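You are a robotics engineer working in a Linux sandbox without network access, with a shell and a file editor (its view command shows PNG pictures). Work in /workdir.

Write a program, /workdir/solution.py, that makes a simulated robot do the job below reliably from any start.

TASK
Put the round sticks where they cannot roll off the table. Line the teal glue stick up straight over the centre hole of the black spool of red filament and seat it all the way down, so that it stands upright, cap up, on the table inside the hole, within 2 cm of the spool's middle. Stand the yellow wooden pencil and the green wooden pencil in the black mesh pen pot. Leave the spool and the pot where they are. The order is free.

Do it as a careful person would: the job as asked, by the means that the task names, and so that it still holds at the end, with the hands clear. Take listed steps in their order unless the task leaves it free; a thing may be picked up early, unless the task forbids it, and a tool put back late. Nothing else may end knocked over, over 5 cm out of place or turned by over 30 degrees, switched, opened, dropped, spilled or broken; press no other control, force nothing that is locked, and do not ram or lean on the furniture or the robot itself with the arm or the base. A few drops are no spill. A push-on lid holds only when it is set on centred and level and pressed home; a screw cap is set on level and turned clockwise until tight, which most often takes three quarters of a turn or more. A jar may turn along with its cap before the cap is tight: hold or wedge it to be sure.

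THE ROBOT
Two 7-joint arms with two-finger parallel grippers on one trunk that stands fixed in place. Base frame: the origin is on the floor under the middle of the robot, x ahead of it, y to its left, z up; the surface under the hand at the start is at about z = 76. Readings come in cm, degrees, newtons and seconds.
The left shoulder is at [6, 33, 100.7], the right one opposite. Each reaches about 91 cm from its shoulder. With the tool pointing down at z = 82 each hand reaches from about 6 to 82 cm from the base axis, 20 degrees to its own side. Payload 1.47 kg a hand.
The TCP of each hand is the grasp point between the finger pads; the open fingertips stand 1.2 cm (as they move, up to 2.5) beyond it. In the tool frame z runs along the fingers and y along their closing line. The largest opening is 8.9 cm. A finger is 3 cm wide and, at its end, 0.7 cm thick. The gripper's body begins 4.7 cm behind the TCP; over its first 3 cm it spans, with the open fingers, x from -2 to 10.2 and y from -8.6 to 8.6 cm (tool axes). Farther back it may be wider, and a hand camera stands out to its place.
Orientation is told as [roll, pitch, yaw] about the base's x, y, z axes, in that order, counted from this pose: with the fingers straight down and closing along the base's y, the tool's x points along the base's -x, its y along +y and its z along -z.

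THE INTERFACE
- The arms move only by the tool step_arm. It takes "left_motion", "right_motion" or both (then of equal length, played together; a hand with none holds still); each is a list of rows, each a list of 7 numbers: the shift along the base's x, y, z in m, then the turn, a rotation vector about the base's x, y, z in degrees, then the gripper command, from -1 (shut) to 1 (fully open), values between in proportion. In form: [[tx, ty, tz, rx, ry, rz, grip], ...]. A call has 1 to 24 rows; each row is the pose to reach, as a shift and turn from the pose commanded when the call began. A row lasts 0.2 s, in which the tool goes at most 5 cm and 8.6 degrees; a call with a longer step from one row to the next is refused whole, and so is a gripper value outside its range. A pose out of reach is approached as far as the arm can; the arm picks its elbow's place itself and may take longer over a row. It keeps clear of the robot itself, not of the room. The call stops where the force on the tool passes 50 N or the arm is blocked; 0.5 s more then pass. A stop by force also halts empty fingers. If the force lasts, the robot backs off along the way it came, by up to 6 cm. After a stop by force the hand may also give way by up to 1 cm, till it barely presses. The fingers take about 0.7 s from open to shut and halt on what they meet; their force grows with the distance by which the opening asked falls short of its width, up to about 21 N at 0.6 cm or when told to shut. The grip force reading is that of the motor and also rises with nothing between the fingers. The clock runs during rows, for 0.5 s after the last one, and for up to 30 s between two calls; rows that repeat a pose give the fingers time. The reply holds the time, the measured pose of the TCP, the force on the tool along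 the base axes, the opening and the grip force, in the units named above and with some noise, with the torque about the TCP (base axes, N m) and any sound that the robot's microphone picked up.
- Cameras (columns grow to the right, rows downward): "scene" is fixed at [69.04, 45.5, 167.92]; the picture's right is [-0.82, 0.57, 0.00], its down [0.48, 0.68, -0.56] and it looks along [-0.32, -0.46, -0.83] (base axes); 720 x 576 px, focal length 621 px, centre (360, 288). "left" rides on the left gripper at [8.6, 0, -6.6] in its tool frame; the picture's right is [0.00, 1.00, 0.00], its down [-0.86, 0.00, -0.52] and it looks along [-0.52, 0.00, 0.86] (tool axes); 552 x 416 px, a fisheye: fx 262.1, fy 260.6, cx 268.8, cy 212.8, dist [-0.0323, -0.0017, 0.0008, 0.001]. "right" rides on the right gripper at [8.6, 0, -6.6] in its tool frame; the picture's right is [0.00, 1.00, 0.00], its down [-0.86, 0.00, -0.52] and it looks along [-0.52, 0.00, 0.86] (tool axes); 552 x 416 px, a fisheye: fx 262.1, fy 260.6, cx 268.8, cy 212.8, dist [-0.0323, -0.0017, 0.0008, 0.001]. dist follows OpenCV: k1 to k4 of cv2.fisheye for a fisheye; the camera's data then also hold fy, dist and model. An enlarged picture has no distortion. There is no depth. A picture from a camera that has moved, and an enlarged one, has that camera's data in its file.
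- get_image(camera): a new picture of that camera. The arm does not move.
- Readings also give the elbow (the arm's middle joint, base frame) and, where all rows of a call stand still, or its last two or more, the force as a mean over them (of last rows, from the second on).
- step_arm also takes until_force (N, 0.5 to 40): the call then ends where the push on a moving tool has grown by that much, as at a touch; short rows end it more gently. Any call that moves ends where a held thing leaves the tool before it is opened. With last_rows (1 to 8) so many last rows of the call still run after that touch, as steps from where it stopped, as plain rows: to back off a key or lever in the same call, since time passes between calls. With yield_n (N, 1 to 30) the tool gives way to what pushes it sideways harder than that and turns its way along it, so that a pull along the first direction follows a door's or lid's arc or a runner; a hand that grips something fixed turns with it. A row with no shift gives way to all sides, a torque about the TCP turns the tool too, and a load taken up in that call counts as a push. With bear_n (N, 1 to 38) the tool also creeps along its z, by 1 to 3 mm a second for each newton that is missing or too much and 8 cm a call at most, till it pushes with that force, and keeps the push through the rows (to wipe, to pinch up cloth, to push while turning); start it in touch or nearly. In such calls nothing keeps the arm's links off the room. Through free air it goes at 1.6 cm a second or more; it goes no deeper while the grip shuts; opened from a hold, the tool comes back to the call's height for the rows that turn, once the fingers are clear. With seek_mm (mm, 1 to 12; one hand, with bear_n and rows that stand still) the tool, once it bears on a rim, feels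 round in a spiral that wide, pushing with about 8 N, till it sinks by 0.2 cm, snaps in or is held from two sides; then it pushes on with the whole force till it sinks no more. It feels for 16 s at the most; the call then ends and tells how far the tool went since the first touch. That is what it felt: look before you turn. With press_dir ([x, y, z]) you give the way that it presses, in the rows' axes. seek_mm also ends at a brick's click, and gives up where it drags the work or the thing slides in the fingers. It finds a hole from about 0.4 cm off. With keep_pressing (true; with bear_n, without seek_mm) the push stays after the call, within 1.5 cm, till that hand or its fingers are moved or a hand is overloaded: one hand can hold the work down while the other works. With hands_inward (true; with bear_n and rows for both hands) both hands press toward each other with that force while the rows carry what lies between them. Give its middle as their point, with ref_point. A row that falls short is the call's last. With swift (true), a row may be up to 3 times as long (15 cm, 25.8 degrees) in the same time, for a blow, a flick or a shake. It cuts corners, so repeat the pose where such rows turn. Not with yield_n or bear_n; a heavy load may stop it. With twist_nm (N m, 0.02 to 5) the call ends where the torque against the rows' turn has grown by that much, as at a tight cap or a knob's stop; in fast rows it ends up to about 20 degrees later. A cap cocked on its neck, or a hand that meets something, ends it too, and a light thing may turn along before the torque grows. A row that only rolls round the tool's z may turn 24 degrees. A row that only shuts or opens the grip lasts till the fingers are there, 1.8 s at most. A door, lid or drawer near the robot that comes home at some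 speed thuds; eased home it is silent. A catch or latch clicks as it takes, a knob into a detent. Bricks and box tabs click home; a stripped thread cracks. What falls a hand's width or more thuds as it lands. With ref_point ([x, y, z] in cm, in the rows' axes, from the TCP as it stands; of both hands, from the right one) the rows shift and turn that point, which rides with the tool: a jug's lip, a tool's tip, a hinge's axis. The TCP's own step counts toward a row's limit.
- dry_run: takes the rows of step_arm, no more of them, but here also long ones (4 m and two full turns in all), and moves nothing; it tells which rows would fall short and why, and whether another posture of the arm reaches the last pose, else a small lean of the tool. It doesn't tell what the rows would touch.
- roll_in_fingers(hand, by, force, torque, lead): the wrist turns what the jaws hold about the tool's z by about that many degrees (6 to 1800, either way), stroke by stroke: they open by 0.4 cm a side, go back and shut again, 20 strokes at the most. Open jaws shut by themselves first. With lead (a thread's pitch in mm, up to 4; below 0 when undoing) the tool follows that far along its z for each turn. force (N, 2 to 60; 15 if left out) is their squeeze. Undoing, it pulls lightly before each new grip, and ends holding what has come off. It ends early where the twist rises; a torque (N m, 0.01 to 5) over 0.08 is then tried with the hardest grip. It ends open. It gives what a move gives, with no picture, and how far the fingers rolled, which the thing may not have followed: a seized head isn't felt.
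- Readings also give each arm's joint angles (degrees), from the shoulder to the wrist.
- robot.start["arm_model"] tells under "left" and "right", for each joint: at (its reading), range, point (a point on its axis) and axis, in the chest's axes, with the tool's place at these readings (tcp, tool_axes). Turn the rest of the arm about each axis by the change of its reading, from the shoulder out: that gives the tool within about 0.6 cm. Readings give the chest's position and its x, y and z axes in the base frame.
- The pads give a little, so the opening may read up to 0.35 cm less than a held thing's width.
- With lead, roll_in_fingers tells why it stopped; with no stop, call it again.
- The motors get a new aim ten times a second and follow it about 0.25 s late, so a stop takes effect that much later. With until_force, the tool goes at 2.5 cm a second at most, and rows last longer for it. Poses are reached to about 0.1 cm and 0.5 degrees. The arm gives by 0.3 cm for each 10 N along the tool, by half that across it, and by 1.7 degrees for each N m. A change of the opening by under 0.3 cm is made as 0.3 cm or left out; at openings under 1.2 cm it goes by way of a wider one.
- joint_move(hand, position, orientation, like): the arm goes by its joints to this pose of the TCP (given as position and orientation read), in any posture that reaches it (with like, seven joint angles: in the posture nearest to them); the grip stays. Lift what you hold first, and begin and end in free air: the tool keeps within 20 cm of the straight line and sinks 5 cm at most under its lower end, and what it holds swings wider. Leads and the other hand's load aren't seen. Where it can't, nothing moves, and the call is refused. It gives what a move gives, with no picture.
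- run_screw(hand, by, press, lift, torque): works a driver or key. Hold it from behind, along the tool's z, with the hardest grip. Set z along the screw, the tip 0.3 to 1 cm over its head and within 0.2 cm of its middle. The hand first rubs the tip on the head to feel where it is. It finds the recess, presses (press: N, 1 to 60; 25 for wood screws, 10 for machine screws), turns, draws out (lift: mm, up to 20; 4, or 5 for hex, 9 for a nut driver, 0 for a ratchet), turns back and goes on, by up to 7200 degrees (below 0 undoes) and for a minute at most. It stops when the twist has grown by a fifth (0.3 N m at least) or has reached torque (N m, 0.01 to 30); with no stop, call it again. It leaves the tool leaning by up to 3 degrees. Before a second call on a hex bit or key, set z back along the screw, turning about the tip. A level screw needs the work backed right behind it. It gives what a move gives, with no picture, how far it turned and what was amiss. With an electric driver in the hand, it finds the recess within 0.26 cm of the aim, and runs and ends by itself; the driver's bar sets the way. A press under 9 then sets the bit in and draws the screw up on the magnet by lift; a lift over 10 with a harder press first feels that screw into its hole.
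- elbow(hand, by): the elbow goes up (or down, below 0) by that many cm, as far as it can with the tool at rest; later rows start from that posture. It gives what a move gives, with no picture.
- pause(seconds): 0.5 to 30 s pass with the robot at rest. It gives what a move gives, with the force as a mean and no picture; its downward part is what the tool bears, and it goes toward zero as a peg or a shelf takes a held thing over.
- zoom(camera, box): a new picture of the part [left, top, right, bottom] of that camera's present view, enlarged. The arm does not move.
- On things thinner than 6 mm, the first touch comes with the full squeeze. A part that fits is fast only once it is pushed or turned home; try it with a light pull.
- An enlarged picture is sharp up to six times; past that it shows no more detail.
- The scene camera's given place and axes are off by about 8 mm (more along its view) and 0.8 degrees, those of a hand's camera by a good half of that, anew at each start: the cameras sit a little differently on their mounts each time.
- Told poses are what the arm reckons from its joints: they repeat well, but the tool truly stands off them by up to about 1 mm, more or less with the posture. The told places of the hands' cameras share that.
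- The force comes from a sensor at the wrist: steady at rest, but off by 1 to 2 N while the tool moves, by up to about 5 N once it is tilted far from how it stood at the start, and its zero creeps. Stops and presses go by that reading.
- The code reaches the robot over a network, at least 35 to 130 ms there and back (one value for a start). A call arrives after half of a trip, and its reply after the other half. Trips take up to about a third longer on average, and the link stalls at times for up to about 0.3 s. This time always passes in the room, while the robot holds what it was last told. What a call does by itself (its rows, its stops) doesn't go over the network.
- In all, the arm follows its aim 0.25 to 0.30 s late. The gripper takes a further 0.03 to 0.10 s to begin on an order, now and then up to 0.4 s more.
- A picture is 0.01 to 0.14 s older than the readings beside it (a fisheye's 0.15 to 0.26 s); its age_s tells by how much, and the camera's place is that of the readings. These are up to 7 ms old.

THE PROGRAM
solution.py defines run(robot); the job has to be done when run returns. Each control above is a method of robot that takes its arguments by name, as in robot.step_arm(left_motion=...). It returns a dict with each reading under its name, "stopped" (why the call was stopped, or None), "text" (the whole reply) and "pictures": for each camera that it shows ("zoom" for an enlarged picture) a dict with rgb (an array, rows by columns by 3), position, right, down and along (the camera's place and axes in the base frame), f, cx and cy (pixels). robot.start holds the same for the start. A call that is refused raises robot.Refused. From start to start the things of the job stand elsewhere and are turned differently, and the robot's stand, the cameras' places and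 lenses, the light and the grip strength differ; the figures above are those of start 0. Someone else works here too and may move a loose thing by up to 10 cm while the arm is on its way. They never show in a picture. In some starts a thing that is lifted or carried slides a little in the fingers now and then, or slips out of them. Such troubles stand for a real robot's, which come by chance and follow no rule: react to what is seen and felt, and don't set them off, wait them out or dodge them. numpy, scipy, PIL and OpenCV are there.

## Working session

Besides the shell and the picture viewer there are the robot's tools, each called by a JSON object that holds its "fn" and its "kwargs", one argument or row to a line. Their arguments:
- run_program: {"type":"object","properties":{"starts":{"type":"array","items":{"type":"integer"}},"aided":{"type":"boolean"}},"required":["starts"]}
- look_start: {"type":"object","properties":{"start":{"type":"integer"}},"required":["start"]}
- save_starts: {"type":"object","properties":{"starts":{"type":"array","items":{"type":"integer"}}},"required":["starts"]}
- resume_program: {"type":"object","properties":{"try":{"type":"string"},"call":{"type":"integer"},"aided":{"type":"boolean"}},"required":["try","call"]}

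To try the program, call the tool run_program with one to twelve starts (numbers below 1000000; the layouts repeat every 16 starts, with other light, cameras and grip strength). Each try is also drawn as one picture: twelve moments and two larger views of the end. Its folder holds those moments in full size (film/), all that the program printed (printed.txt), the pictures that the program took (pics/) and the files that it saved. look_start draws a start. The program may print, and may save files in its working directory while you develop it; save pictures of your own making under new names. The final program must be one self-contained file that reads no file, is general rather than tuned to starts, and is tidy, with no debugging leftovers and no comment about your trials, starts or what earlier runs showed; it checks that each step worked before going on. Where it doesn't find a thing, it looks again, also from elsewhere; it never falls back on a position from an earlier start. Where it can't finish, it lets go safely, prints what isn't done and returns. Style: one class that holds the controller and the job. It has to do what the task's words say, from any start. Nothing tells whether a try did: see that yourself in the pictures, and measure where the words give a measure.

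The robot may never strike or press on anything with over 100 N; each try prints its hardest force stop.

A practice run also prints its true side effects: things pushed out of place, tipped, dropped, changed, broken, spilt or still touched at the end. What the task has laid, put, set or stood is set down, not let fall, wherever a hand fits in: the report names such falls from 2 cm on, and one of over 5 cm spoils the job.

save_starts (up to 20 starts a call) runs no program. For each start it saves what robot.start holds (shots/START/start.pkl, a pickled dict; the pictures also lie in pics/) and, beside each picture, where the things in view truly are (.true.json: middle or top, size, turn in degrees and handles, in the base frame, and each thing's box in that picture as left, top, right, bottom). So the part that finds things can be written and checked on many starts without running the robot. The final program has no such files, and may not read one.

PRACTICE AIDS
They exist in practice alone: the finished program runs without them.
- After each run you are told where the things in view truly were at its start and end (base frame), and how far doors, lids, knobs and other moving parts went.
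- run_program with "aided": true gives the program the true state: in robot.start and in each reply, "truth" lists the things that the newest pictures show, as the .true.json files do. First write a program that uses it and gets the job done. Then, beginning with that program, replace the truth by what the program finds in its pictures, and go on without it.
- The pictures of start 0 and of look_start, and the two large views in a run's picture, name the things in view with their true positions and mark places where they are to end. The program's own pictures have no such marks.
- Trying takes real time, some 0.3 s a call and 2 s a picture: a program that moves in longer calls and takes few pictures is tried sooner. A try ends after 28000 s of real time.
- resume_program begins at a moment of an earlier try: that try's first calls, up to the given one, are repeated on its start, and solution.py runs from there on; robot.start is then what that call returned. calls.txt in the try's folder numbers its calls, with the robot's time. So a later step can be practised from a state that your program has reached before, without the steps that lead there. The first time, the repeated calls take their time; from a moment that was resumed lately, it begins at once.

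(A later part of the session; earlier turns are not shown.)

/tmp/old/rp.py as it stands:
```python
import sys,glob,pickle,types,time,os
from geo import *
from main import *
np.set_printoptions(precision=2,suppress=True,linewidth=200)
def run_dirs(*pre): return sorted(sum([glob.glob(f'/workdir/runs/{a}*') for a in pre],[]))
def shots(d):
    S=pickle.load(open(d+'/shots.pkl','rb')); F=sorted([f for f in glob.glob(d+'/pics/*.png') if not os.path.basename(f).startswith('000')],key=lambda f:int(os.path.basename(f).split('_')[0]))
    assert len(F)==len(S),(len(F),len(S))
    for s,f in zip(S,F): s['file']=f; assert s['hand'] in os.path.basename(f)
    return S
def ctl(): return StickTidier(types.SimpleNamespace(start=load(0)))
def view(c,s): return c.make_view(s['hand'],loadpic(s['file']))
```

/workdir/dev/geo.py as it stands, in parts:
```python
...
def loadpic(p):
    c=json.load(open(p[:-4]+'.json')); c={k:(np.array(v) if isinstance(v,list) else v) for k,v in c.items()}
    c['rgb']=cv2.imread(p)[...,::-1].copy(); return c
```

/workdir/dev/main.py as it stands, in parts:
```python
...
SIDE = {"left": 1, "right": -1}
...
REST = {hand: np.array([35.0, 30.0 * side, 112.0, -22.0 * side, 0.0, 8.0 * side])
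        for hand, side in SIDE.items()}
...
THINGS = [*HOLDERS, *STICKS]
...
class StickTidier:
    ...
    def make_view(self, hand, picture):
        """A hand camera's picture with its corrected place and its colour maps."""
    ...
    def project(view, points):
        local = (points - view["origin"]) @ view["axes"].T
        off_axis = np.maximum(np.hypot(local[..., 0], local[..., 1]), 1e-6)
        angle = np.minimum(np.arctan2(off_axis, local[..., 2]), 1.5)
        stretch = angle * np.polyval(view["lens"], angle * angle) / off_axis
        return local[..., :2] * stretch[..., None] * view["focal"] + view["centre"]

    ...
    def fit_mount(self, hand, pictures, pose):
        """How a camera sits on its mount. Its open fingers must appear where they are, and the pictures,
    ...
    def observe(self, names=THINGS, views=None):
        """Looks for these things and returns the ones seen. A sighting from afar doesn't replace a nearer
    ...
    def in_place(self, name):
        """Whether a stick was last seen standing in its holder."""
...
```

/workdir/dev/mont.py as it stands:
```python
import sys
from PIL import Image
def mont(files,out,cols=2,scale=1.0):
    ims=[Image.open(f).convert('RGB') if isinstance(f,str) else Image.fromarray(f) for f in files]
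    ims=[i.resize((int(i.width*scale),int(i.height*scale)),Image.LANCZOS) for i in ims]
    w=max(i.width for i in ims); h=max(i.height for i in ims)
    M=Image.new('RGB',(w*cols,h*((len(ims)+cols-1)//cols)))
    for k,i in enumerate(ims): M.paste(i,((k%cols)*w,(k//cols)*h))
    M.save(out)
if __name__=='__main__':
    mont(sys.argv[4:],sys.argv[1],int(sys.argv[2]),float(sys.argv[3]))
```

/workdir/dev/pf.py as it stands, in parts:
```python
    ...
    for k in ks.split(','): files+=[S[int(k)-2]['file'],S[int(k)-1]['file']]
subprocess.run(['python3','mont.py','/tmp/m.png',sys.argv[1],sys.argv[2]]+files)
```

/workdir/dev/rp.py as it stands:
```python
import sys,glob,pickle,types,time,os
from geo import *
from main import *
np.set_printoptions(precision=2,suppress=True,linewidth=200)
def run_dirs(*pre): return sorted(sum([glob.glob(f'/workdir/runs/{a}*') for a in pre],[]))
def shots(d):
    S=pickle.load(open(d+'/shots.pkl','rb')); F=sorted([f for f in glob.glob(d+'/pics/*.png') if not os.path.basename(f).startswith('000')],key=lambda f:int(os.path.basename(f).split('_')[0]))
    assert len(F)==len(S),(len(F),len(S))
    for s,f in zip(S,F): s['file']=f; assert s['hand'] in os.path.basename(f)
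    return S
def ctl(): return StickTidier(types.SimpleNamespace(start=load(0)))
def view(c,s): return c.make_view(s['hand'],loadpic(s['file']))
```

View /tmp/ends.png

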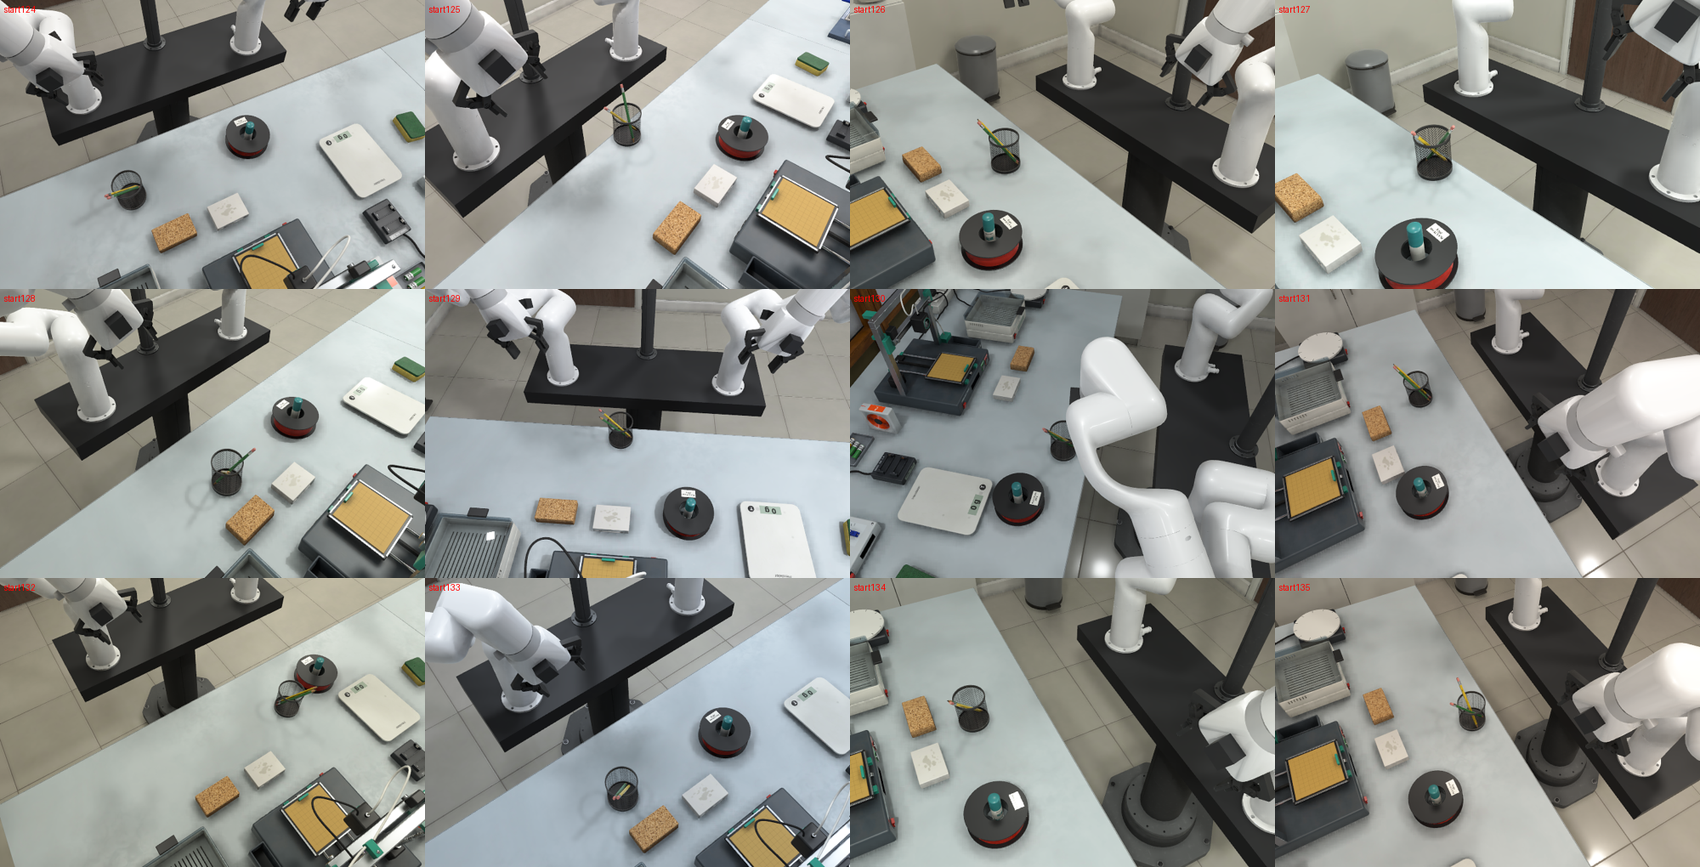

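View /workdir/runs/029_start131/film.png

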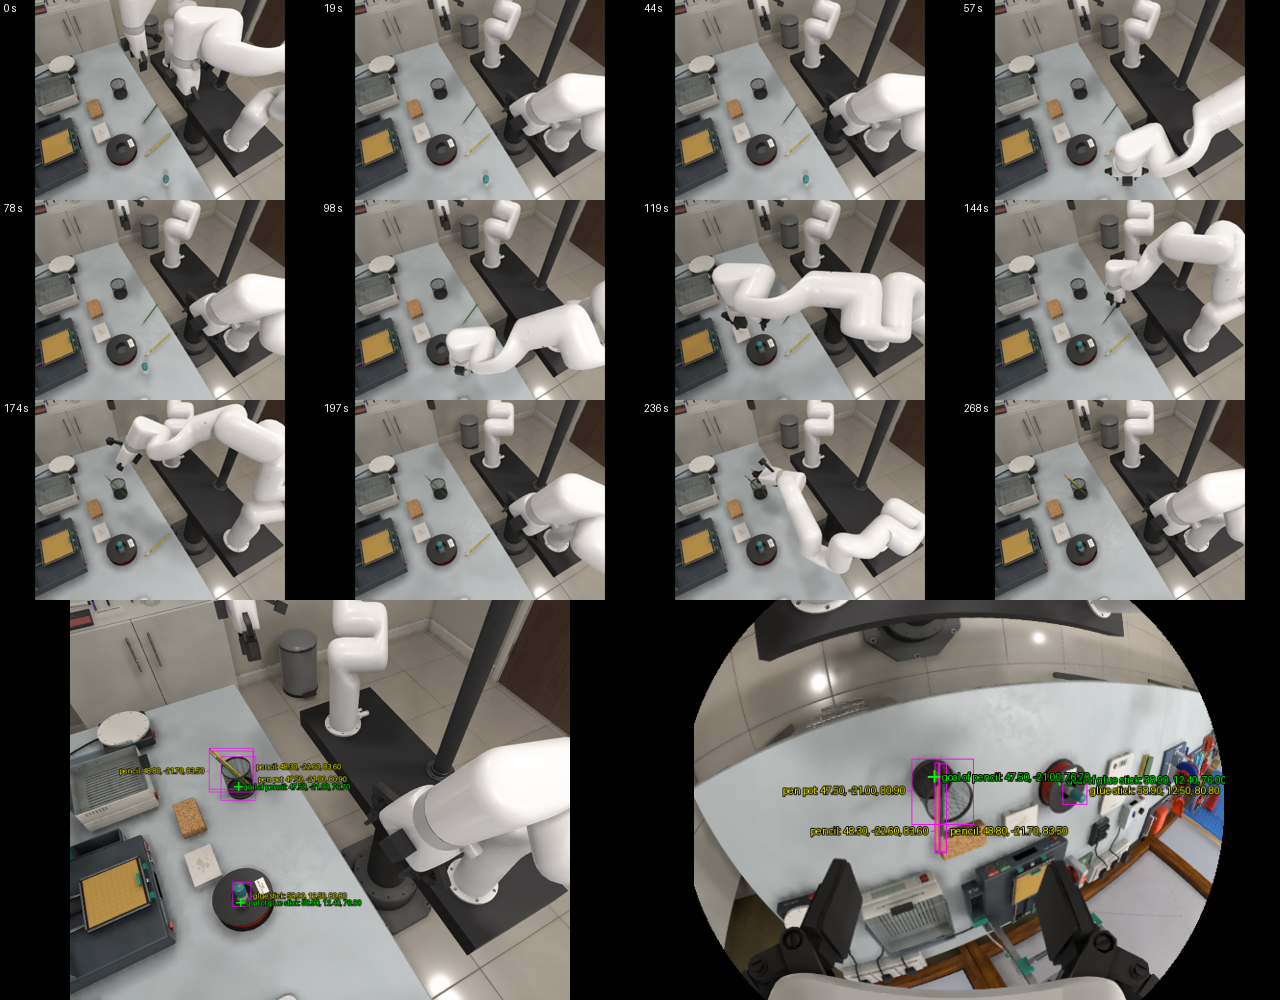

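{"fn": "run_program", "kwargs": {
  "starts": [136,137,138,139,140,141,142,143,2000,2001,2002,2003]
}}

```text
start 136: the program ran to its end; ended at 214 s after 143 calls; force stops 0; side effects: none; picture: runs/030_start136/film.png
truly, at the start (base frame, cm): glue stick middle [45.5, 34.7, 80.8], turned -138.0 degrees; table near end top [55.0, 3.0, 76.0], turned -90.0 degrees; pencil middle [45.8, 6.8, 76.4], turned -163.0 degrees; pen pot middle [52.9, -6.4, 80.9], turned 40.0 degrees; pencil middle [55.4, -18.6, 76.4], turned -151.0 degrees; printed bearing block middle [70.0, -6.0, 77.1], turned -90.0 degrees; sanding block middle [69.0, -22.0, 77.5], turned -90.0 degrees
truly, at the end (base frame, cm): glue stick middle [61.7, 21.5, 80.8], turned -132.0 degrees; table near end top [55.0, 3.0, 76.0], turned -90.0 degrees; pencil middle [54.5, -6.7, 83.5], turned -169.0 degrees; pen pot middle [52.9, -6.4, 80.9], turned 40.0 degrees; pencil middle [54.3, -6.0, 83.5], turned -168.0 degrees; filament spool middle [61.5, 21.5, 78.2], turned -90.0 degrees
truly, parts that move: parts scale tare button slides from 0 (shut) to 2 (open) mm: -0 at the start, -0 to -0 on the way, -0 at the end; front left charger contact slides from 0 (shut) to 3 (open) mm: -0 at the start, -0 to -0 on the way, -0 at the end; front right charger contact slides from 0 (shut) to 3 (open) mm: -0 at the start, -0 to -0 on the way, -0 at the end; printer switch turns from -12 (shut) to 12 (open) degrees: -12 at the start, -12 to -12 on the way, -12 at the end; rear right charger contact slides from 0 (shut) to 3 (open) mm: -0 at the start, -0 to -0 on the way, -0 at the end; rear left charger contact slides from 0 (shut) to 3 (open) mm: -0 at the start, -0 to -0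 on the way, -0 at the end; bed carriage slides from 0 (shut) to 130 (open) mm: 0 at the start, 0 to 0 on the way, 0 at the end; print key slides from 0 (shut) to 2 (open) mm: -0 at the start, -0 to -0 on the way, -0 at the end

start 137: the program ran to its end; ended at 255 s after 171 calls; force stops 0; side effects: none; picture: runs/030_start137/film.png
truly, at the start (base frame, cm): glue stick middle [39.6, 35.4, 80.8], turned -14.0 degrees; table near end top [50.0, -2.0, 76.0], turned -90.0 degrees; pencil middle [41.1, 22.3, 76.4], turned 50.0 degrees; pen pot middle [49.7, -9.0, 80.9], turned 151.0 degrees; pencil middle [45.8, -45.2, 76.4], turned 75.0 degrees; parts scale tare button middle [59.4, 28.5, 77.9], slid to -0.0 (shut 0.0, open 0.2); filament spool middle [59.8, 5.1, 78.2], turned -90.0 degrees; printed bearing block middle [65.0, -11.0, 77.1], turned -90.0 degrees; sanding block middle [64.0, -27.0, 77.5], turned -90.0 degrees
truly, at the end (base frame, cm): glue stick middle [60.1, 5.4, 80.8], turned -5.0 degrees; table near end top [50.0, -2.0, 76.0], turned -90.0 degrees; pencil middle [50.4, -10.4, 83.5], turned 133.0 degrees; pen pot middle [49.6, -9.0, 80.9], turned 151.0 degrees; pencil middle [51.3, -9.6, 83.6], turned -41.0 degrees; parts scale tare button middle [59.4, 28.5, 77.9], slid to -0.0 (shut 0.0, open 0.2)
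truly, parts that move: parts scale tare button slides from 0 (shut) to 2 (open) mm: -0 at the start, -0 to -0 on the way, -0 at the end; printer switch turns from -12 (shut) to 12 (open) degrees: -12 at the start, -12 to -12 on the way, -12 at the end; bed carriage slides from 0 (shut) to 130 (open) mm: 0 at the start, 0 to 0 on the way, 0 at the end; print key slides from 0 (shut) to 2 (open) mm: -0 at the start, -0 to -0 on the way, -0 at the end; printer stop key slides from 0 (shut) to 2 (open) mm: -0 at the start, -0 to -0 on the way, -0 at the end; front right charger contact slides from 0 (shut) to 3 (open) mm: -0 at the start, -0 to -0 on the way, -0 at the end; print head slides from -60 (shut) to 60 (open) mm: 0 at the start, 0 to 0 on the way, 0 at the end; printer gantry slides from 0 (shut) to 135 (open) mm: 0 at the start, 0 to 0 on the way, 0 at the end
The yellow pencil: it is not where it was seen before

start 138: the program ran to its end; ended at 217 s after 142 calls; force stops 0; side effects: none; picture: runs/030_start138/film.png
truly, at the start (base frame, cm): glue stick middle [49.1, 35.4, 80.8], turned -48.0 degrees; table near end top [55.0, -2.0, 76.0], turned -90.0 degrees; pencil middle [42.3, 8.3, 76.4], turned 71.0 degrees; pen pot middle [68.3, 1.8, 80.9], turned 43.0 degrees; pencil middle [55.0, -36.9, 76.4], turned -132.0 degrees; filament spool middle [54.2, 12.5, 78.2], turned -90.0 degrees; parts scale tare button middle [64.4, 28.5, 77.9], slid to -0.0 (shut 0.0, open 0.2)
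truly, at the end (base frame, cm): glue stick middle [54.1, 12.5, 80.8], turned -44.0 degrees; table near end top [55.0, -2.0, 76.0], turned -90.0 degrees; pencil middle [69.2, 0.6, 83.5], turned 135.0 degrees; pen pot middle [68.3, 1.8, 80.9], turned 43.0 degrees; pencil middle [70.5, 2.2, 84.1], turned -1.0 degrees; filament spool middle [54.2, 12.5, 78.2], turned -90.0 degrees
truly, parts that move: parts scale tare button slides from 0 (shut) to 2 (open) mm: -0 at the start, -0 to -0 on the way, -0 at the end; printer switch turns from -12 (shut) to 12 (open) degrees: -12 at the start, -12 to -12 on the way, -12 at the end; print key slides from 0 (shut) to 2 (open) mm: -0 at the start, -0 to -0 on the way, -0 at the end; bed carriage slides from 0 (shut) to 130 (open) mm: 0 at the start, 0 to 0 on the way, 0 at the end; printer stop key slides from 0 (shut) to 2 (open) mm: -0 at the start, -0 to -0 on the way, -0 at the end; print head slides from -60 (shut) to 60 (open) mm: 0 at the start, 0 to 0 on the way, 0 at the end; printer gantry slides from 0 (shut) to 135 (open) mm: 0 at the start, 0 to 0 on the way, 0 at the end; front right charger contact slides from 0 (shut) to 3 (open) mm: -0 at the start, -0 to -0 on the way, -0 at the end

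start 139: the program ran to its end; ended at 321 s after 224 calls; force stops 0; side effects: none; picture: runs/030_start139/film.png
truly, at the start (base frame, cm): glue stick middle [58.1, 28.5, 80.8], turned 149.0 degrees; table near end top [55.0, 3.0, 76.0], turned -90.0 degrees; pencil middle [49.9, 4.2, 76.4], turned 163.0 degrees; pen pot middle [58.3, -20.5, 80.9], turned -157.0 degrees; pencil middle [41.8, -33.4, 76.4], turned 99.0 degrees; filament spool middle [60.3, 16.9, 78.2], turned -90.0 degrees
truly, at the end (base frame, cm): glue stick middle [60.4, 17.0, 80.8], turned 158.0 degrees; table near end top [55.0, 3.0, 76.0], turned -90.0 degrees; pencil middle [58.7, -18.9, 83.6], turned 62.0 degrees; pen pot middle [58.3, -20.5, 80.9], turned -157.0 degrees; pencil middle [60.3, -17.9, 85.0], turned 30.0 degrees; filament spool middle [60.3, 16.9, 78.2], turned -90.0 degrees
truly, parts that move: parts scale tare button slides from 0 (shut) to 2 (open) mm: -0 at the start, -0 to -0 on the way, -0 at the end; printer switch turns from -12 (shut) to 12 (open) degrees: -12 at the start, -12 to -12 on the way, -12 at the end; front left charger contact slides from 0 (shut) to 3 (open) mm: -0 at the start, -0 to -0 on the way, -0 at the end; rear left charger contact slides from 0 (shut) to 3 (open) mm: -0 at the start, -0 to -0 on the way, -0 at the end; bed carriage slides from 0 (shut) to 130 (open) mm: 0 at the start, 0 to 0 on the way, 0 at the end; print key slides from 0 (shut) to 2 (open) mm: -0 at the start, -0 to -0 on the way, -0 at the end; printer stop key slides from 0 (shut) to 2 (open) mm: -0 at the start, -0 to -0 on the way, -0 at the end; print head slides from -60 (shut) to 60 (open) mm: 0 at the start, 0 to 0 on the way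, 0 at the end
The green pencil: stopped in row 5 (right hand): the held thing left the tool; the commanded pose is now the measured one
The green pencil: stopped in row 7 (right hand): the held thing left the tool; the commanded pose is now the measured one
The yellow pencil: stopped in row 14 (left hand): the held thing left the tool; the commanded pose is now the measured one

start 140: the program ran to its end; ended at 261 s after 156 calls; force stops 0; side effects: none; picture: runs/030_start140/film.png
truly, at the start (base frame, cm): glue stick middle [48.5, 48.1, 80.8], turned -127.0 degrees; table near end top [50.0, 3.0, 76.0], turned -90.0 degrees; pencil middle [34.8, 11.8, 76.4], turned -79.0 degrees; pen pot middle [48.6, -29.0, 80.9], turned 94.0 degrees; pencil middle [48.1, -42.4, 76.4], turned -175.0 degrees; filament spool middle [46.2, 10.8, 78.2], turned -90.0 degrees; parts scale tare button middle [59.4, 33.5, 77.9], slid to -0.0 (shut 0.0, open 0.2); sanding block middle [64.0, -22.0, 77.5], turned -90.0 degrees; printed bearing block middle [65.0, -6.0, 77.1], turned -90.0 degrees
truly, at the end (base frame, cm): glue stick middle [46.2, 10.9, 80.8], turned -136.0 degrees; table near end top [50.0, 3.0, 76.0], turned -90.0 degrees; pencil middle [48.4, -30.8, 83.6], turned 117.0 degrees; pen pot middle [48.6, -29.0, 80.9], turned 94.0 degrees; pencil middle [49.6, -30.2, 83.5], turned 125.0 degrees; filament spool middle [46.2, 10.8, 78.2], turned -90.0 degrees; parts scale tare button middle [59.4, 33.5, 77.9], slid to -0.0 (shut 0.0, open 0.2)
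truly, parts that move: parts scale tare button slides from 0 (shut) to 2 (open) mm: -0 at the start, -0 to -0 on the way, -0 at the end; servo tester knob turns from -80 (shut) to 80 (open) degrees: -0 at the start, -0 to -0 on the way, -0 at the end; servo tester switch turns from -12 (shut) to 12 (open) degrees: -12 at the start, -12 to -12 on the way, -12 at the end; servo horn turns from -88 (shut) to 88 (open) degrees: -0 at the start, -0 to -0 on the way, -0 at the end; front left charger contact slides from 0 (shut) to 3 (open) mm: -0 at the start, -0 to -0 on the way, -0 at the end; front right charger contact slides from 0 (shut) to 3 (open) mm: -0 at the start, -0 to -0 on the way, -0 at the end; print key slides from 0 (shut) to 2 (open) mm: -0 at the start, -0 to -0 on the way, -0 at the end; bed carriage slides from 0 (shut) to 130 (open) mm: 0 at the start, 0 to 0 on the way, 0 at the end

start 141: the program ran to its end; ended at 281 s after 173 calls; force stops 0; side effects: none; picture: runs/030_start141/film.png
truly, at the start (base frame, cm): glue stick middle [44.7, 42.1, 80.8], turned -133.0 degrees; table near end top [50.0, 8.0, 76.0], turned -90.0 degrees; pencil middle [45.7, 12.7, 76.4], turned 110.0 degrees; pen pot middle [35.9, -1.8, 80.9], turned -99.0 degrees; pencil middle [50.5, -26.6, 76.4], turned -50.0 degrees; print head cable middle [87.0, -7.4, 109.4]; sanding block middle [64.0, -17.0, 77.5], turned -90.0 degrees; printed bearing block middle [65.0, -1.0, 77.1], turned -90.0 degrees; print key middle [75.9, -7.5, 79.0], slid to -0.0 (shut 0.0, open 0.2); printer stop key middle [75.9, -11.0, 79.0], slid to -0.0 (shut 0.0, open 0.2); filament tube middle [89.9, 2.7, 111.4]; print head middle [90.1, 0.0, 101.7], slid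 to 0.0 (shut -6.0, open 6.0); filament dryer switch middle [70.2, -28.0, 78.5], turned to -12.0 degrees (shut -12.0, open 12.0); filament spool middle [62.8, 17.3, 78.2], turned -90.0 degrees; build plate middle [84.0, 0.0, 84.7], turned -90.0 degrees; bed carriage middle [84.0, 0.0, 83.6], slid to 0.0 (shut 0.0, open 13.0)
truly, at the end (base frame, cm): glue stick middle [62.7, 17.3, 80.8], turned -121.0 degrees; table near end top [50.0, 8.0, 76.0], turned -90.0 degrees; pencil middle [35.6, -3.3, 83.5], turned 68.0 degrees; pen pot middle [35.9, -1.8, 80.9], turned -99.0 degrees; pencil middle [38.0, -1.6, 83.8], turned -33.0 degrees; parts scale tare button middle [59.4, 38.5, 77.9], slid to -0.0 (shut 0.0, open 0.2)
truly, parts that move: print key slides from 0 (shut) to 2 (open) mm: -0 at the start, -0 to -0 on the way, -0 at the end; printer stop key slides from 0 (shut) to 2 (open) mm: -0 at the start, -0 to -0 on the way, -0 at the end; print head slides from -60 (shut) to 60 (open) mm: 0 at the start, 0 to 0 on the way, 0 at the end; filament dryer switch turns from -12 (shut) to 12 (open) degrees: -12 at the start, -12 to -12 on the way, -12 at the end; bed carriage slides from 0 (shut) to 130 (open) mm: 0 at the start, 0 to 0 on the way, 0 at the end; parts scale tare button slides from 0 (shut) to 2 (open) mm: -0 at the start, -0 to -0 on the way, -0 at the end; front left charger contact slides from 0 (shut) to 3 (open) mm: -0 at the start, -0 to -0 on the way, -0 at the end; front right charger contact slides from 0 (shut) to 3 (open) mm: -0 at the start, -0 to -0 on the way, -0 at the end
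The green pencil: it is not where it was seen before

start 142: the program ran to its end; ended at 221 s after 150 calls; force stops 0; side effects: none; picture: runs/030_start142/film.png
truly, at the start (base frame, cm): glue stick middle [51.8, 26.3, 80.8], turned 94.0 degrees; table near end top [60.0, 3.0, 76.0], turned -90.0 degrees; pencil middle [52.2, 5.9, 76.4], turned -133.0 degrees; pen pot middle [55.4, -8.7, 80.9], turned 71.0 degrees; pencil middle [57.0, -34.5, 76.4], turned -114.0 degrees
truly, at the end (base frame, cm): glue stick middle [73.8, 13.0, 80.8], turned 146.0 degrees; table near end top [60.0, 3.0, 76.0], turned -90.0 degrees; pencil middle [56.7, -9.7, 83.6], turned -40.0 degrees; pen pot middle [55.4, -8.7, 80.9], turned 71.0 degrees; pencil middle [55.5, -6.9, 83.5], turned -124.0 degrees
truly, parts that move: printer switch turns from -12 (shut) to 12 (open) degrees: -12 at the start, -12 to -12 on the way, -12 at the end; parts scale tare button slides from 0 (shut) to 2 (open) mm: -0 at the start, -0 to -0 on the way, -0 at the end; front right charger contact slides from 0 (shut) to 3 (open) mm: -0 at the start, -0 to -0 on the way, -0 at the end; bed carriage slides from 0 (shut) to 130 (open) mm: 0 at the start, 0 to 0 on the way, 0 at the end; print key slides from 0 (shut) to 2 (open) mm: -0 at the start, -0 to -0 on the way, -0 at the end; print head slides from -60 (shut) to 60 (open) mm: 0 at the start, 0 to 0 on the way, 0 at the end; rear right charger contact slides from 0 (shut) to 3 (open) mm: -0 at the start, -0 to -0 on the way, -0 at the end; front left charger contact slides from 0 (shut) to 3 (open) mm: -0 at the start, -0 to -0 on the way, -0 at the end

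start 143: the program ran to its end; ended at 296 s after 198 calls; force stops 0; side effects: none; picture: runs/030_start143/film.png
truly, at the start (base frame, cm): glue stick middle [49.4, 26.1, 80.8], turned -31.0 degrees; table near end top [55.0, 3.0, 76.0], turned -90.0 degrees; pencil middle [43.3, 19.6, 76.4], turned 177.0 degrees; pen pot middle [42.4, -9.1, 80.9], turned -128.0 degrees; pencil middle [43.2, -31.4, 76.4], turned -56.0 degrees; filament spool middle [61.3, 8.8, 78.2], turned -90.0 degrees
truly, at the end (base frame, cm): glue stick middle [61.4, 8.9, 80.8], turned -22.0 degrees; table near end top [55.0, 3.0, 76.0], turned -90.0 degrees; pencil middle [44.1, -9.2, 83.6], turned 149.0 degrees; pen pot middle [42.4, -9.1, 80.9], turned -128.0 degrees; pencil middle [43.5, -10.4, 83.6], turned -36.0 degrees
truly, parts that move: parts scale tare button slides from 0 (shut) to 2 (open) mm: -0 at the start, -0 to -0 on the way, -0 at the end; printer switch turns from -12 (shut) to 12 (open) degrees: -12 at the start, -12 to -12 on the way, -12 at the end; print key slides from 0 (shut) to 2 (open) mm: -0 at the start, -0 to -0 on the way, -0 at the end; bed carriage slides from 0 (shut) to 130 (open) mm: 0 at the start, 0 to 0 on the way, 0 at the end; printer stop key slides from 0 (shut) to 2 (open) mm: -0 at the start, -0 to -0 on the way, -0 at the end; print head slides from -60 (shut) to 60 (open) mm: 0 at the start, 0 to 0 on the way, 0 at the end; printer gantry slides from 0 (shut) to 135 (open) mm: 0 at the start, 0 to 0 on the way, 0 at the end; filament dryer switch turns from -12 (shut) to 12 (open) degrees: -12 at the start, -12 to -12 on the way, -12 at the end
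The green pencil: it is not where it was seen before
The yellow pencil: stopped in row 18 (left hand): the held thing left the tool; the commanded pose is now the measured one

start 2000: the program ran to its end; ended at 379 s after 251 calls; force stops 0; side effects: none; picture: runs/030_start2000/film.png
truly, at the start (base frame, cm): glue stick middle [39.6, 13.2, 80.8], turned 163.0 degrees; table near end top [55.0, -2.0, 76.0], turned -90.0 degrees; pencil middle [48.1, 29.0, 76.4], turned -6.0 degrees; pen pot middle [57.3, -23.2, 80.9], turned -143.0 degrees; pencil middle [54.5, -40.1, 76.4], turned -42.0 degrees; filament spool middle [56.5, 7.6, 78.2], turned -90.0 degrees
truly, at the end (base frame, cm): glue stick middle [56.5, 7.5, 80.8], turned 166.0 degrees; table near end top [55.0, -2.0, 76.0], turned -90.0 degrees; pencil middle [57.8, -25.0, 83.7], turned -45.0 degrees; pen pot middle [57.3, -23.2, 80.9], turned -143.0 degrees; pencil middle [58.4, -22.2, 83.5], turned -128.0 degrees
truly, parts that move: parts scale tare button slides from 0 (shut) to 2 (open) mm: -0 at the start, -0 to -0 on the way, -0 at the end; printer switch turns from -12 (shut) to 12 (open) degrees: -12 at the start, -12 to -12 on the way, -12 at the end; print key slides from 0 (shut) to 2 (open) mm: -0 at the start, -0 to -0 on the way, -0 at the end; bed carriage slides from 0 (shut) to 130 (open) mm: 0 at the start, 0 to 0 on the way, 0 at the end; printer stop key slides from 0 (shut) to 2 (open) mm: -0 at the start, -0 to -0 on the way, -0 at the end; print head slides from -60 (shut) to 60 (open) mm: 0 at the start, 0 to 0 on the way, 0 at the end; filament dryer lid turns from 0 (shut) to 105 (open) degrees: -0 at the start, -0 to -0 on the way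, -0 at the end; turntable plate turns from 0 (shut) to 360 (open) degrees: 0 at the start, 0 to 0 on the way, 0 at the end
The yellow pencil: the left arm fell short of its aim
The yellow pencil: the left arm fell short of its aim
The yellow pencil: the hand has no room or reach at the pot

start 2001: the program ran to its end; ended at 225 s after 147 calls; force stops 0; side effects: none; picture: runs/030_start2001/film.png
truly, at the start (base frame, cm): glue stick middle [36.0, 42.4, 80.8], turned -55.0 degrees; table near end top [50.0, 3.0, 76.0], turned -90.0 degrees; pencil middle [38.6, 16.1, 76.4], turned 20.0 degrees; pen pot middle [36.7, -6.4, 80.9], turned 36.0 degrees; pencil middle [44.3, -46.4, 76.4], turned -18.0 degrees; parts scale tare button middle [59.4, 33.5, 77.9], slid to -0.0 (shut 0.0, open 0.2); filament spool middle [62.1, 15.3, 78.2], turned -90.0 degrees; parts scale middle [68.0, 39.0, 76.9], turned -90.0 degrees
truly, at the end (base frame, cm): glue stick middle [61.9, 15.4, 80.8], turned -50.0 degrees; table near end top [50.0, 3.0, 76.0], turned -90.0 degrees; pencil middle [38.3, -6.3, 83.6], turned -9.0 degrees; pen pot middle [36.7, -6.4, 80.9], turned 36.0 degrees; pencil middle [38.2, -7.3, 83.6], turned -10.0 degrees; parts scale tare button middle [59.4, 33.5, 77.9], slid to -0.0 (shut 0.0, open 0.2)
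truly, parts that move: parts scale tare button slides from 0 (shut) to 2 (open) mm: -0 at the start, -0 to -0 on the way, -0 at the end; bed carriage slides from 0 (shut) to 130 (open) mm: 0 at the start, 0 to 0 on the way, 0 at the end; print key slides from 0 (shut) to 2 (open) mm: -0 at the start, -0 to -0 on the way, -0 at the end; printer stop key slides from 0 (shut) to 2 (open) mm: -0 at the start, -0 to -0 on the way, -0 at the end; print head slides from -60 (shut) to 60 (open) mm: 0 at the start, 0 to 0 on the way, 0 at the end; printer switch turns from -12 (shut) to 12 (open) degrees: -12 at the start, -12 to -12 on the way, -12 at the end; front left charger contact slides from 0 (shut) to 3 (open) mm: -0 at the start, -0 to -0 on the way, -0 at the end; rear left charger contact slides from 0 (shut) to 3 (open) mm: -0 at the start, -0 to -0 on the way, -0 at the end

start 2002: the program ran to its end; ended at 274 s after 173 calls; force stops 0; side effects: none; picture: runs/030_start2002/film.png
truly, at the start (base frame, cm): glue stick middle [57.5, 51.2, 80.8], turned -62.0 degrees; table near end top [55.0, 3.0, 76.0], turned -90.0 degrees; pencil middle [43.1, -0.6, 76.4], turned -173.0 degrees; pen pot middle [45.0, 15.0, 80.9], turned -45.0 degrees; pencil middle [54.2, -35.4, 76.4], turned -70.0 degrees; filament spool middle [53.3, 34.9, 78.2], turned -90.0 degrees
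truly, at the end (base frame, cm): glue stick middle [53.4, 35.0, 80.8], turned -59.0 degrees; table near end top [55.0, 3.0, 76.0], turned -90.0 degrees; pencil middle [46.5, 15.7, 83.6], turned 41.0 degrees; pen pot middle [45.0, 15.0, 80.9], turned -45.0 degrees; pencil middle [45.9, 16.4, 83.5], turned -141.0 degrees; filament spool middle [53.3, 34.9, 78.2], turned -90.0 degrees
truly, parts that move: parts scale tare button slides from 0 (shut) to 2 (open) mm: -0 at the start, -0 to -0 on the way, -0 at the end; servo tester knob turns from -80 (shut) to 80 (open) degrees: -0 at the start, -0 to -0 on the way, -0 at the end; front left charger contact slides from 0 (shut) to 3 (open) mm: -0 at the start, -0 to -0 on the way, -0 at the end; rear left charger contact slides from 0 (shut) to 3 (open) mm: -0 at the start, -0 to -0 on the way, -0 at the end; servo tester switch turns from -12 (shut) to 12 (open) degrees: -12 at the start, -12 to -12 on the way, -12 at the end; servo horn turns from -88 (shut) to 88 (open) degrees: -0 at the start, -0 to -0 on the way, -0 at the end; front right charger contact slides from 0 (shut) to 3 (open) mm: -0 at the start, -0 to -0 on the way, -0 at the end; rear right charger contact slides from 0 (shut) to 3 (open) mm: -0 at the start, -0 to -0 on the way, -0 at the end
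The yellow pencil: it is not where it was seen before

start 2003: the program ran to its end; ended at 242 s after 164 calls; force stops 0; side effects: none; picture: runs/030_start2003/film.png
truly, at the start (base frame, cm): glue stick middle [47.7, 34.9, 80.8], turned -105.0 degrees; table near end top [50.0, 8.0, 76.0], turned -90.0 degrees; pencil middle [42.3, 17.4, 76.4], turned -164.0 degrees; pen pot middle [47.5, -21.0, 80.9], turned 6.0 degrees; pencil middle [37.2, -0.9, 76.4], turned 32.0 degrees; filament spool middle [58.9, 12.4, 78.2], turned -90.0 degrees; printed bearing block middle [65.0, -1.0, 77.1], turned -90.0 degrees; sanding block middle [64.0, -17.0, 77.5], turned -90.0 degrees
truly, at the end (base frame, cm): glue stick middle [58.9, 12.3, 80.8], turned -104.0 degrees; table near end top [50.0, 8.0, 76.0], turned -90.0 degrees; pencil middle [48.7, -22.3, 83.6], turned 164.0 degrees; pen pot middle [47.5, -21.0, 80.9], turned 6.0 degrees; pencil middle [48.3, -19.6, 83.5], turned -110.0 degrees; parts scale tare button middle [59.4, 38.5, 77.9], slid to -0.0 (shut 0.0, open 0.2)
truly, parts that move: parts scale tare button slides from 0 (shut) to 2 (open) mm: -0 at the start, -0 to -0 on the way, -0 at the end; printer switch turns from -12 (shut) to 12 (open) degrees: -12 at the start, -12 to -12 on the way, -12 at the end; front left charger contact slides from 0 (shut) to 3 (open) mm: -0 at the start, -0 to -0 on the way, -0 at the end; rear left charger contact slides from 0 (shut) to 3 (open) mm: -0 at the start, -0 to -0 on the way, -0 at the end; bed carriage slides from 0 (shut) to 130 (open) mm: 0 at the start, 0 to 0 on the way, 0 at the end; printer stop key slides from 0 (shut) to 2 (open) mm: -0 at the start, -0 to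 -0 on the way, -0 at the end; printer gantry slides from 0 (shut) to 135 (open) mm: 0 at the start, 0 to 0 on the way, 0 at the end; print key slides from 0 (shut) to 2 (open) mm: -0 at the start, -0 to -0 on the way, -0 at the end
The green pencil: it is not where it was seen before
```

View /workdir/runs/030_start139/film.png

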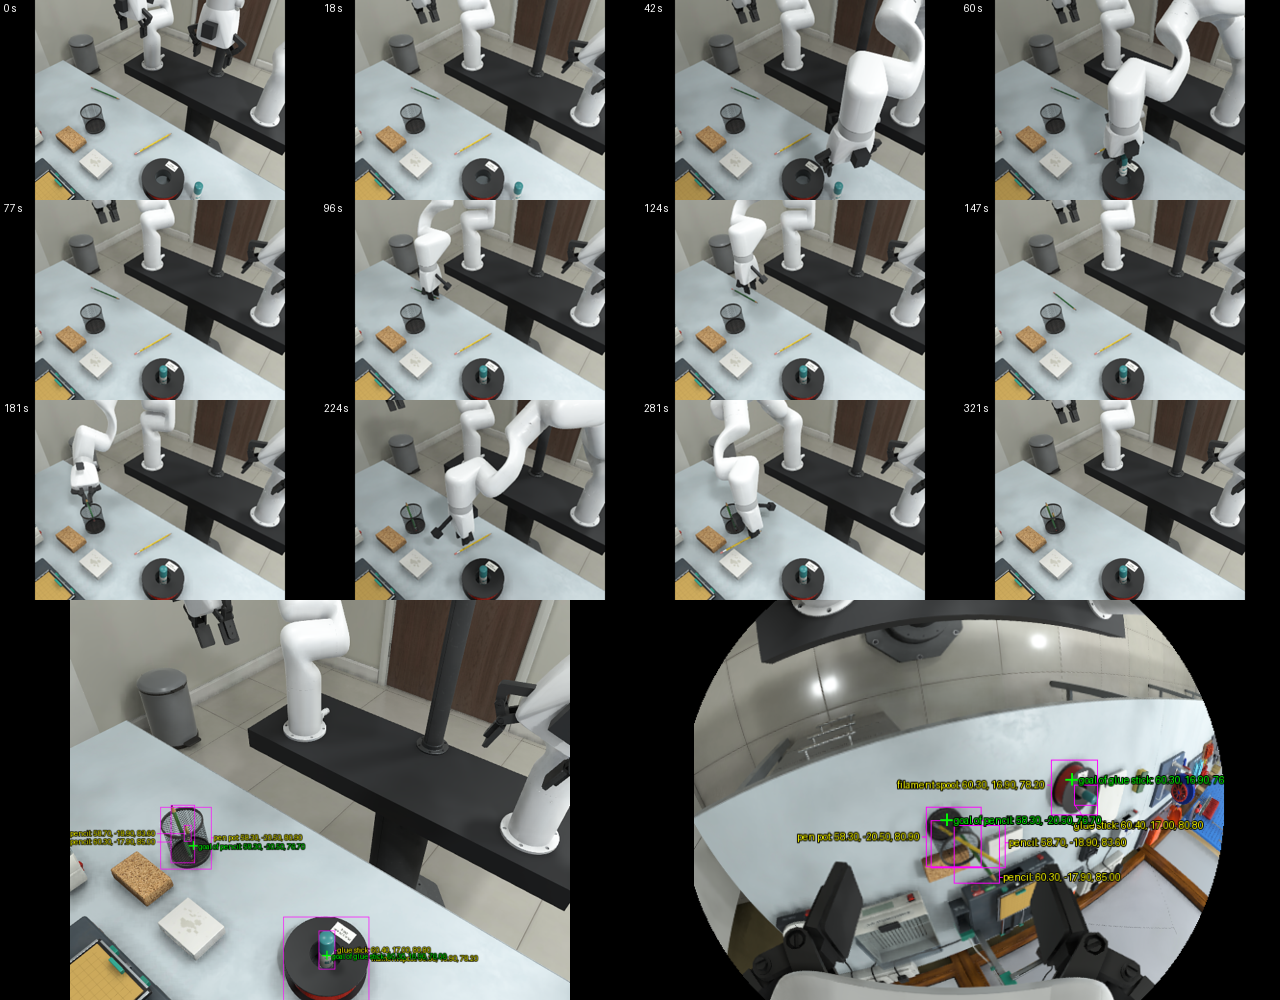

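```bash
cd /workdir/runs; ls 030_start139/pics | grep png | tail -22 | tr '\n' ' '; tail -42 030_start139/calls.txt | tr '\n' ';'; echo; tail -150 030_start2000/calls.txt | awk '{print $1,$2,$4}' | tr '\n' ';'
```

```text
197_left.png 198_right.png 209_left.png 210_right.png 215_left.png 216_right.png 219_left.png 220_right.png 222_left.png 223_right.png 225_left.png 226_right.png 230_left.png 231_right.png 236_left.png 237_right.png 242_left.png 243_right.png 248_left.png 249_right.png 254_left.png 255_right.png 183 263.3 s step_arm;184 263.4 s get_image;185 263.5 s get_image;186 266.1 s step_arm;187 266.2 s get_image;188 266.3 s get_image;189 271.4 s step_arm;190 271.5 s get_image;191 271.6 s get_image;192 274.4 s step_arm;193 274.4 s get_image;194 274.5 s get_image;195 277.4 s step_arm;196 278.6 s step_arm;197 279.5 s step_arm;198 279.5 s get_image;199 279.6 s get_image;200 281.4 s dry_run;201 286.5 s step_arm;202 288.9 s step_arm;203 288.9 s get_image;204 289.0 s get_image;205 295.0 s step_arm;206 296.0 s step_arm;207 297.7 s step_arm;208 297.8 s get_image;209 297.9 s get_image;210 299.1 s step_arm;211 300.4 s step_arm;212 303.6 s step_arm;213 304.8 s step_arm;214 304.9 s get_image;215 304.9 s get_image;216 307.3 s step_arm;217 311.9 s step_arm;218 314.3 s step_arm;219 314.3 s get_image;220 314.4 s get_image;221 317.6 s step_arm;222 318.8 s step_arm;223 319.6 s step_arm;224 320.8 s step_arm;
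102 142.0 step_arm;103 142.1 get_image;104 142.1 get_image;105 146.9 step_arm;106 146.9 get_image;107 147.0 get_image;108 149.7 step_arm;109 149.8 get_image;110 149.9 get_image;111 152.5 step_arm;112 153.7 step_arm;113 154.5 step_arm;114 154.5 get_image;115 154.6 get_image;116 156.4 dry_run;117 161.5 step_arm;118 166.5 step_arm;119 167.0 dry_run;120 172.1 step_arm;121 174.9 step_arm;122 177.3 step_arm;123 178.3 step_arm;124 179.5 step_arm;125 181.3 step_arm;126 182.4 step_arm;127 184.6 step_arm;128 186.3 joint_move;129 187.1 step_arm;130 189.9 step_arm;131 189.9 get_image;132 190.0 get_image;133 197.7 step_arm;134 197.7 dry_run;135 198.6 dry_run;136 201.4 step_arm;137 202.8 step_arm;138 202.8 get_image;139 202.9 get_image;140 207.6 step_arm;141 207.7 get_image;142 207.7 get_image;143 210.7 step_arm;144 210.7 get_image;145 210.8 get_image;146 213.4 step_arm;147 214.6 step_arm;148 215.3 step_arm;149 215.4 get_image;150 215.4 get_image;151 217.2 dry_run;152 222.2 step_arm;153 227.0 step_arm;154 227.5 dry_run;155 232.4 step_arm;156 235.8 step_arm;157 238.3 step_arm;158 239.4 step_arm;159 240.6 step_arm;160 242.4 step_arm;161 243.6 step_arm;162 245.8 step_arm;163 247.4 joint_move;164 248.2 step_arm;165 251.0 step_arm;166 251.1 get_image;167 251.1 get_image;168 258.8 step_arm;169 258.9 dry_run;170 260.1 dry_run;171 262.9 step_arm;172 264.3 step_arm;173 264.3 get_image;174 264.4 get_image;175 269.2 step_arm;176 269.3 get_image;177 269.3 get_image;178 272.0 step_arm;179 272.1 get_image;180 272.1 get_image;181 274.9 step_arm;182 276.1 step_arm;183 276.9 step_arm;184 276.9 get_image;185 277.0 get_image;186 278.8 dry_run;187 279.3 dry_run;188 279.8 dry_run;189 280.2 dry_run;190 280.7 dry_run;191 281.0 dry_run;192 281.3 dry_run;193 281.6 dry_run;194 281.7 dry_run;195 282.9 step_arm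;196 285.4 step_arm;197 286.3 step_arm;198 287.5 step_arm;199 289.3 step_arm;200 290.7 step_arm;201 292.9 step_arm;202 293.6 step_arm;203 296.4 step_arm;204 296.5 get_image;205 296.6 get_image;206 304.6 step_arm;207 304.7 dry_run;208 305.9 dry_run;209 310.5 step_arm;210 314.6 step_arm;211 316.0 step_arm;212 316.1 get_image;213 316.1 get_image;214 320.9 step_arm;215 321.0 get_image;216 321.1 get_image;217 323.6 step_arm;218 323.7 get_image;219 323.8 get_image;220 326.4 step_arm;221 327.5 step_arm;222 328.2 step_arm;223 328.3 get_image;224 328.4 get_image;225 330.7 dry_run;226 335.8 step_arm;227 338.9 step_arm;228 339.0 get_image;229 339.1 get_image;230 344.9 step_arm;231 348.2 step_arm;232 350.0 step_arm;233 350.1 get_image;234 350.2 get_image;235 351.6 step_arm;236 353.5 step_arm;237 356.3 step_arm;238 357.9 step_arm;239 357.9 get_image;240 358.0 get_image;241 361.0 step_arm;242 365.6 step_arm;243 368.2 step_arm;244 369.0 step_arm;245 371.8 step_arm;246 371.8 get_image;247 371.9 get_image;248 375.7 step_arm;249 376.9 step_arm;250 377.7 step_arm;251 378.8 step_arm;
```

```bash
cd /workdir/dev; cat > v_tmp.py <<'E'
from rp import *
from mont import mont
d=run_dirs('030_start139')[0]
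F=sorted([f for f in glob.glob(d+'/pics/*.png') if not os.path.basename(f).startswith('000')],key=lambda f:int(os.path.basename(f).split('_')[0]))
c=ctl()
for k,h in enumerate(SIDE):
    c.mount_error[h]=c.fit_mount(h,[loadpic(f) for f in F[3*k:3*k+3]],REST[h])
ims=[]
for l,r in zip(F[6::2],F[7::2]):
    V=[c.make_view('left',loadpic(l)),c.make_view('right',loadpic(r))]
    seen=c.observe(THINGS,V); n='green pencil'
    k=int(os.path.basename(l)[:3])
    if k>135:
        print(k,n in seen,c.places[n],c.in_place(n),round(c.ranges[n]))
        for v,f in zip(V,(l,r)):
            rng=np.linalg.norm(v['origin']-[58.3,-20.5,82])
            if rng<36:
                p=c.project(v,np.array([58.3,-20.5,82.])); h=int(2900/rng)
                im=cv2.getRectSubPix(loadpic(f)['rgb'],(2*h,2*h),tuple(map(float,p))); im=cv2.resize(im,(380,380),interpolation=cv2.INTER_CUBIC)
                cv2.putText(im,os.path.basename(f),(5,15),0,.5,(255,0,0),1); ims.append(im)
mont(ims[:12],'/tmp/m.png',4,1)
E
python3 v_tmp.py
```

```text
140 True [ 45.61 -29.2   76.38   0.09   1.    -0.  ] False 25
144 True [ 45.62 -29.06  76.38   0.08   1.    -0.  ] False 20
147 True [ 45.65 -29.16  76.38   0.09   1.    -0.  ] False 18
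152 True [ 45.43 -30.02  76.38   0.09   1.    -0.  ] False 18
158 False [ 45.43 -30.02  76.38   0.09   1.    -0.  ] False 18
164 True [ 59.92 -18.05  85.84   0.02   0.03   1.  ] True 18
170 True [ 60.23 -17.81  85.84   0.04   0.01   1.  ] True 27
176 True [ 60.23 -17.81  85.84   0.04   0.01   1.  ] True 27
185 True [ 60.06 -17.82  85.84   0.05   0.02   1.  ] True 21
189 True [ 60.06 -17.82  85.84   0.05   0.02   1.  ] True 21
192 True [ 60.06 -17.82  85.84   0.05   0.02   1.  ] True 21
197 True [ 60.06 -17.82  85.84   0.05   0.02   1.  ] True 21
209 True [ 60.06 -17.82  85.84   0.05   0.02   1.  ] True 21
215 True [ 59.92 -17.62  85.84   0.08   0.04   1.  ] True 20
219 True [ 60.48 -18.13  84.9    0.19  -0.06   0.98] True 20
222 False [ 60.48 -18.13  84.9    0.19  -0.06   0.98] True 20
225 False [ 60.48 -18.13  84.9    0.19  -0.06   0.98] True 20
230 True [ 68.1  -26.12  76.38   0.72  -0.69   0.  ] False 29
236 False [ 68.1  -26.12  76.38   0.72  -0.69   0.  ] False 29
242 False [ 68.1  -26.12  76.38   0.72  -0.69   0.  ] False 29
248 True [ 60.2  -17.9   85.83   0.05   0.04   1.  ] True 27
254 True [ 60.2  -17.9   85.83   0.05   0.04   1.  ] True 27
```

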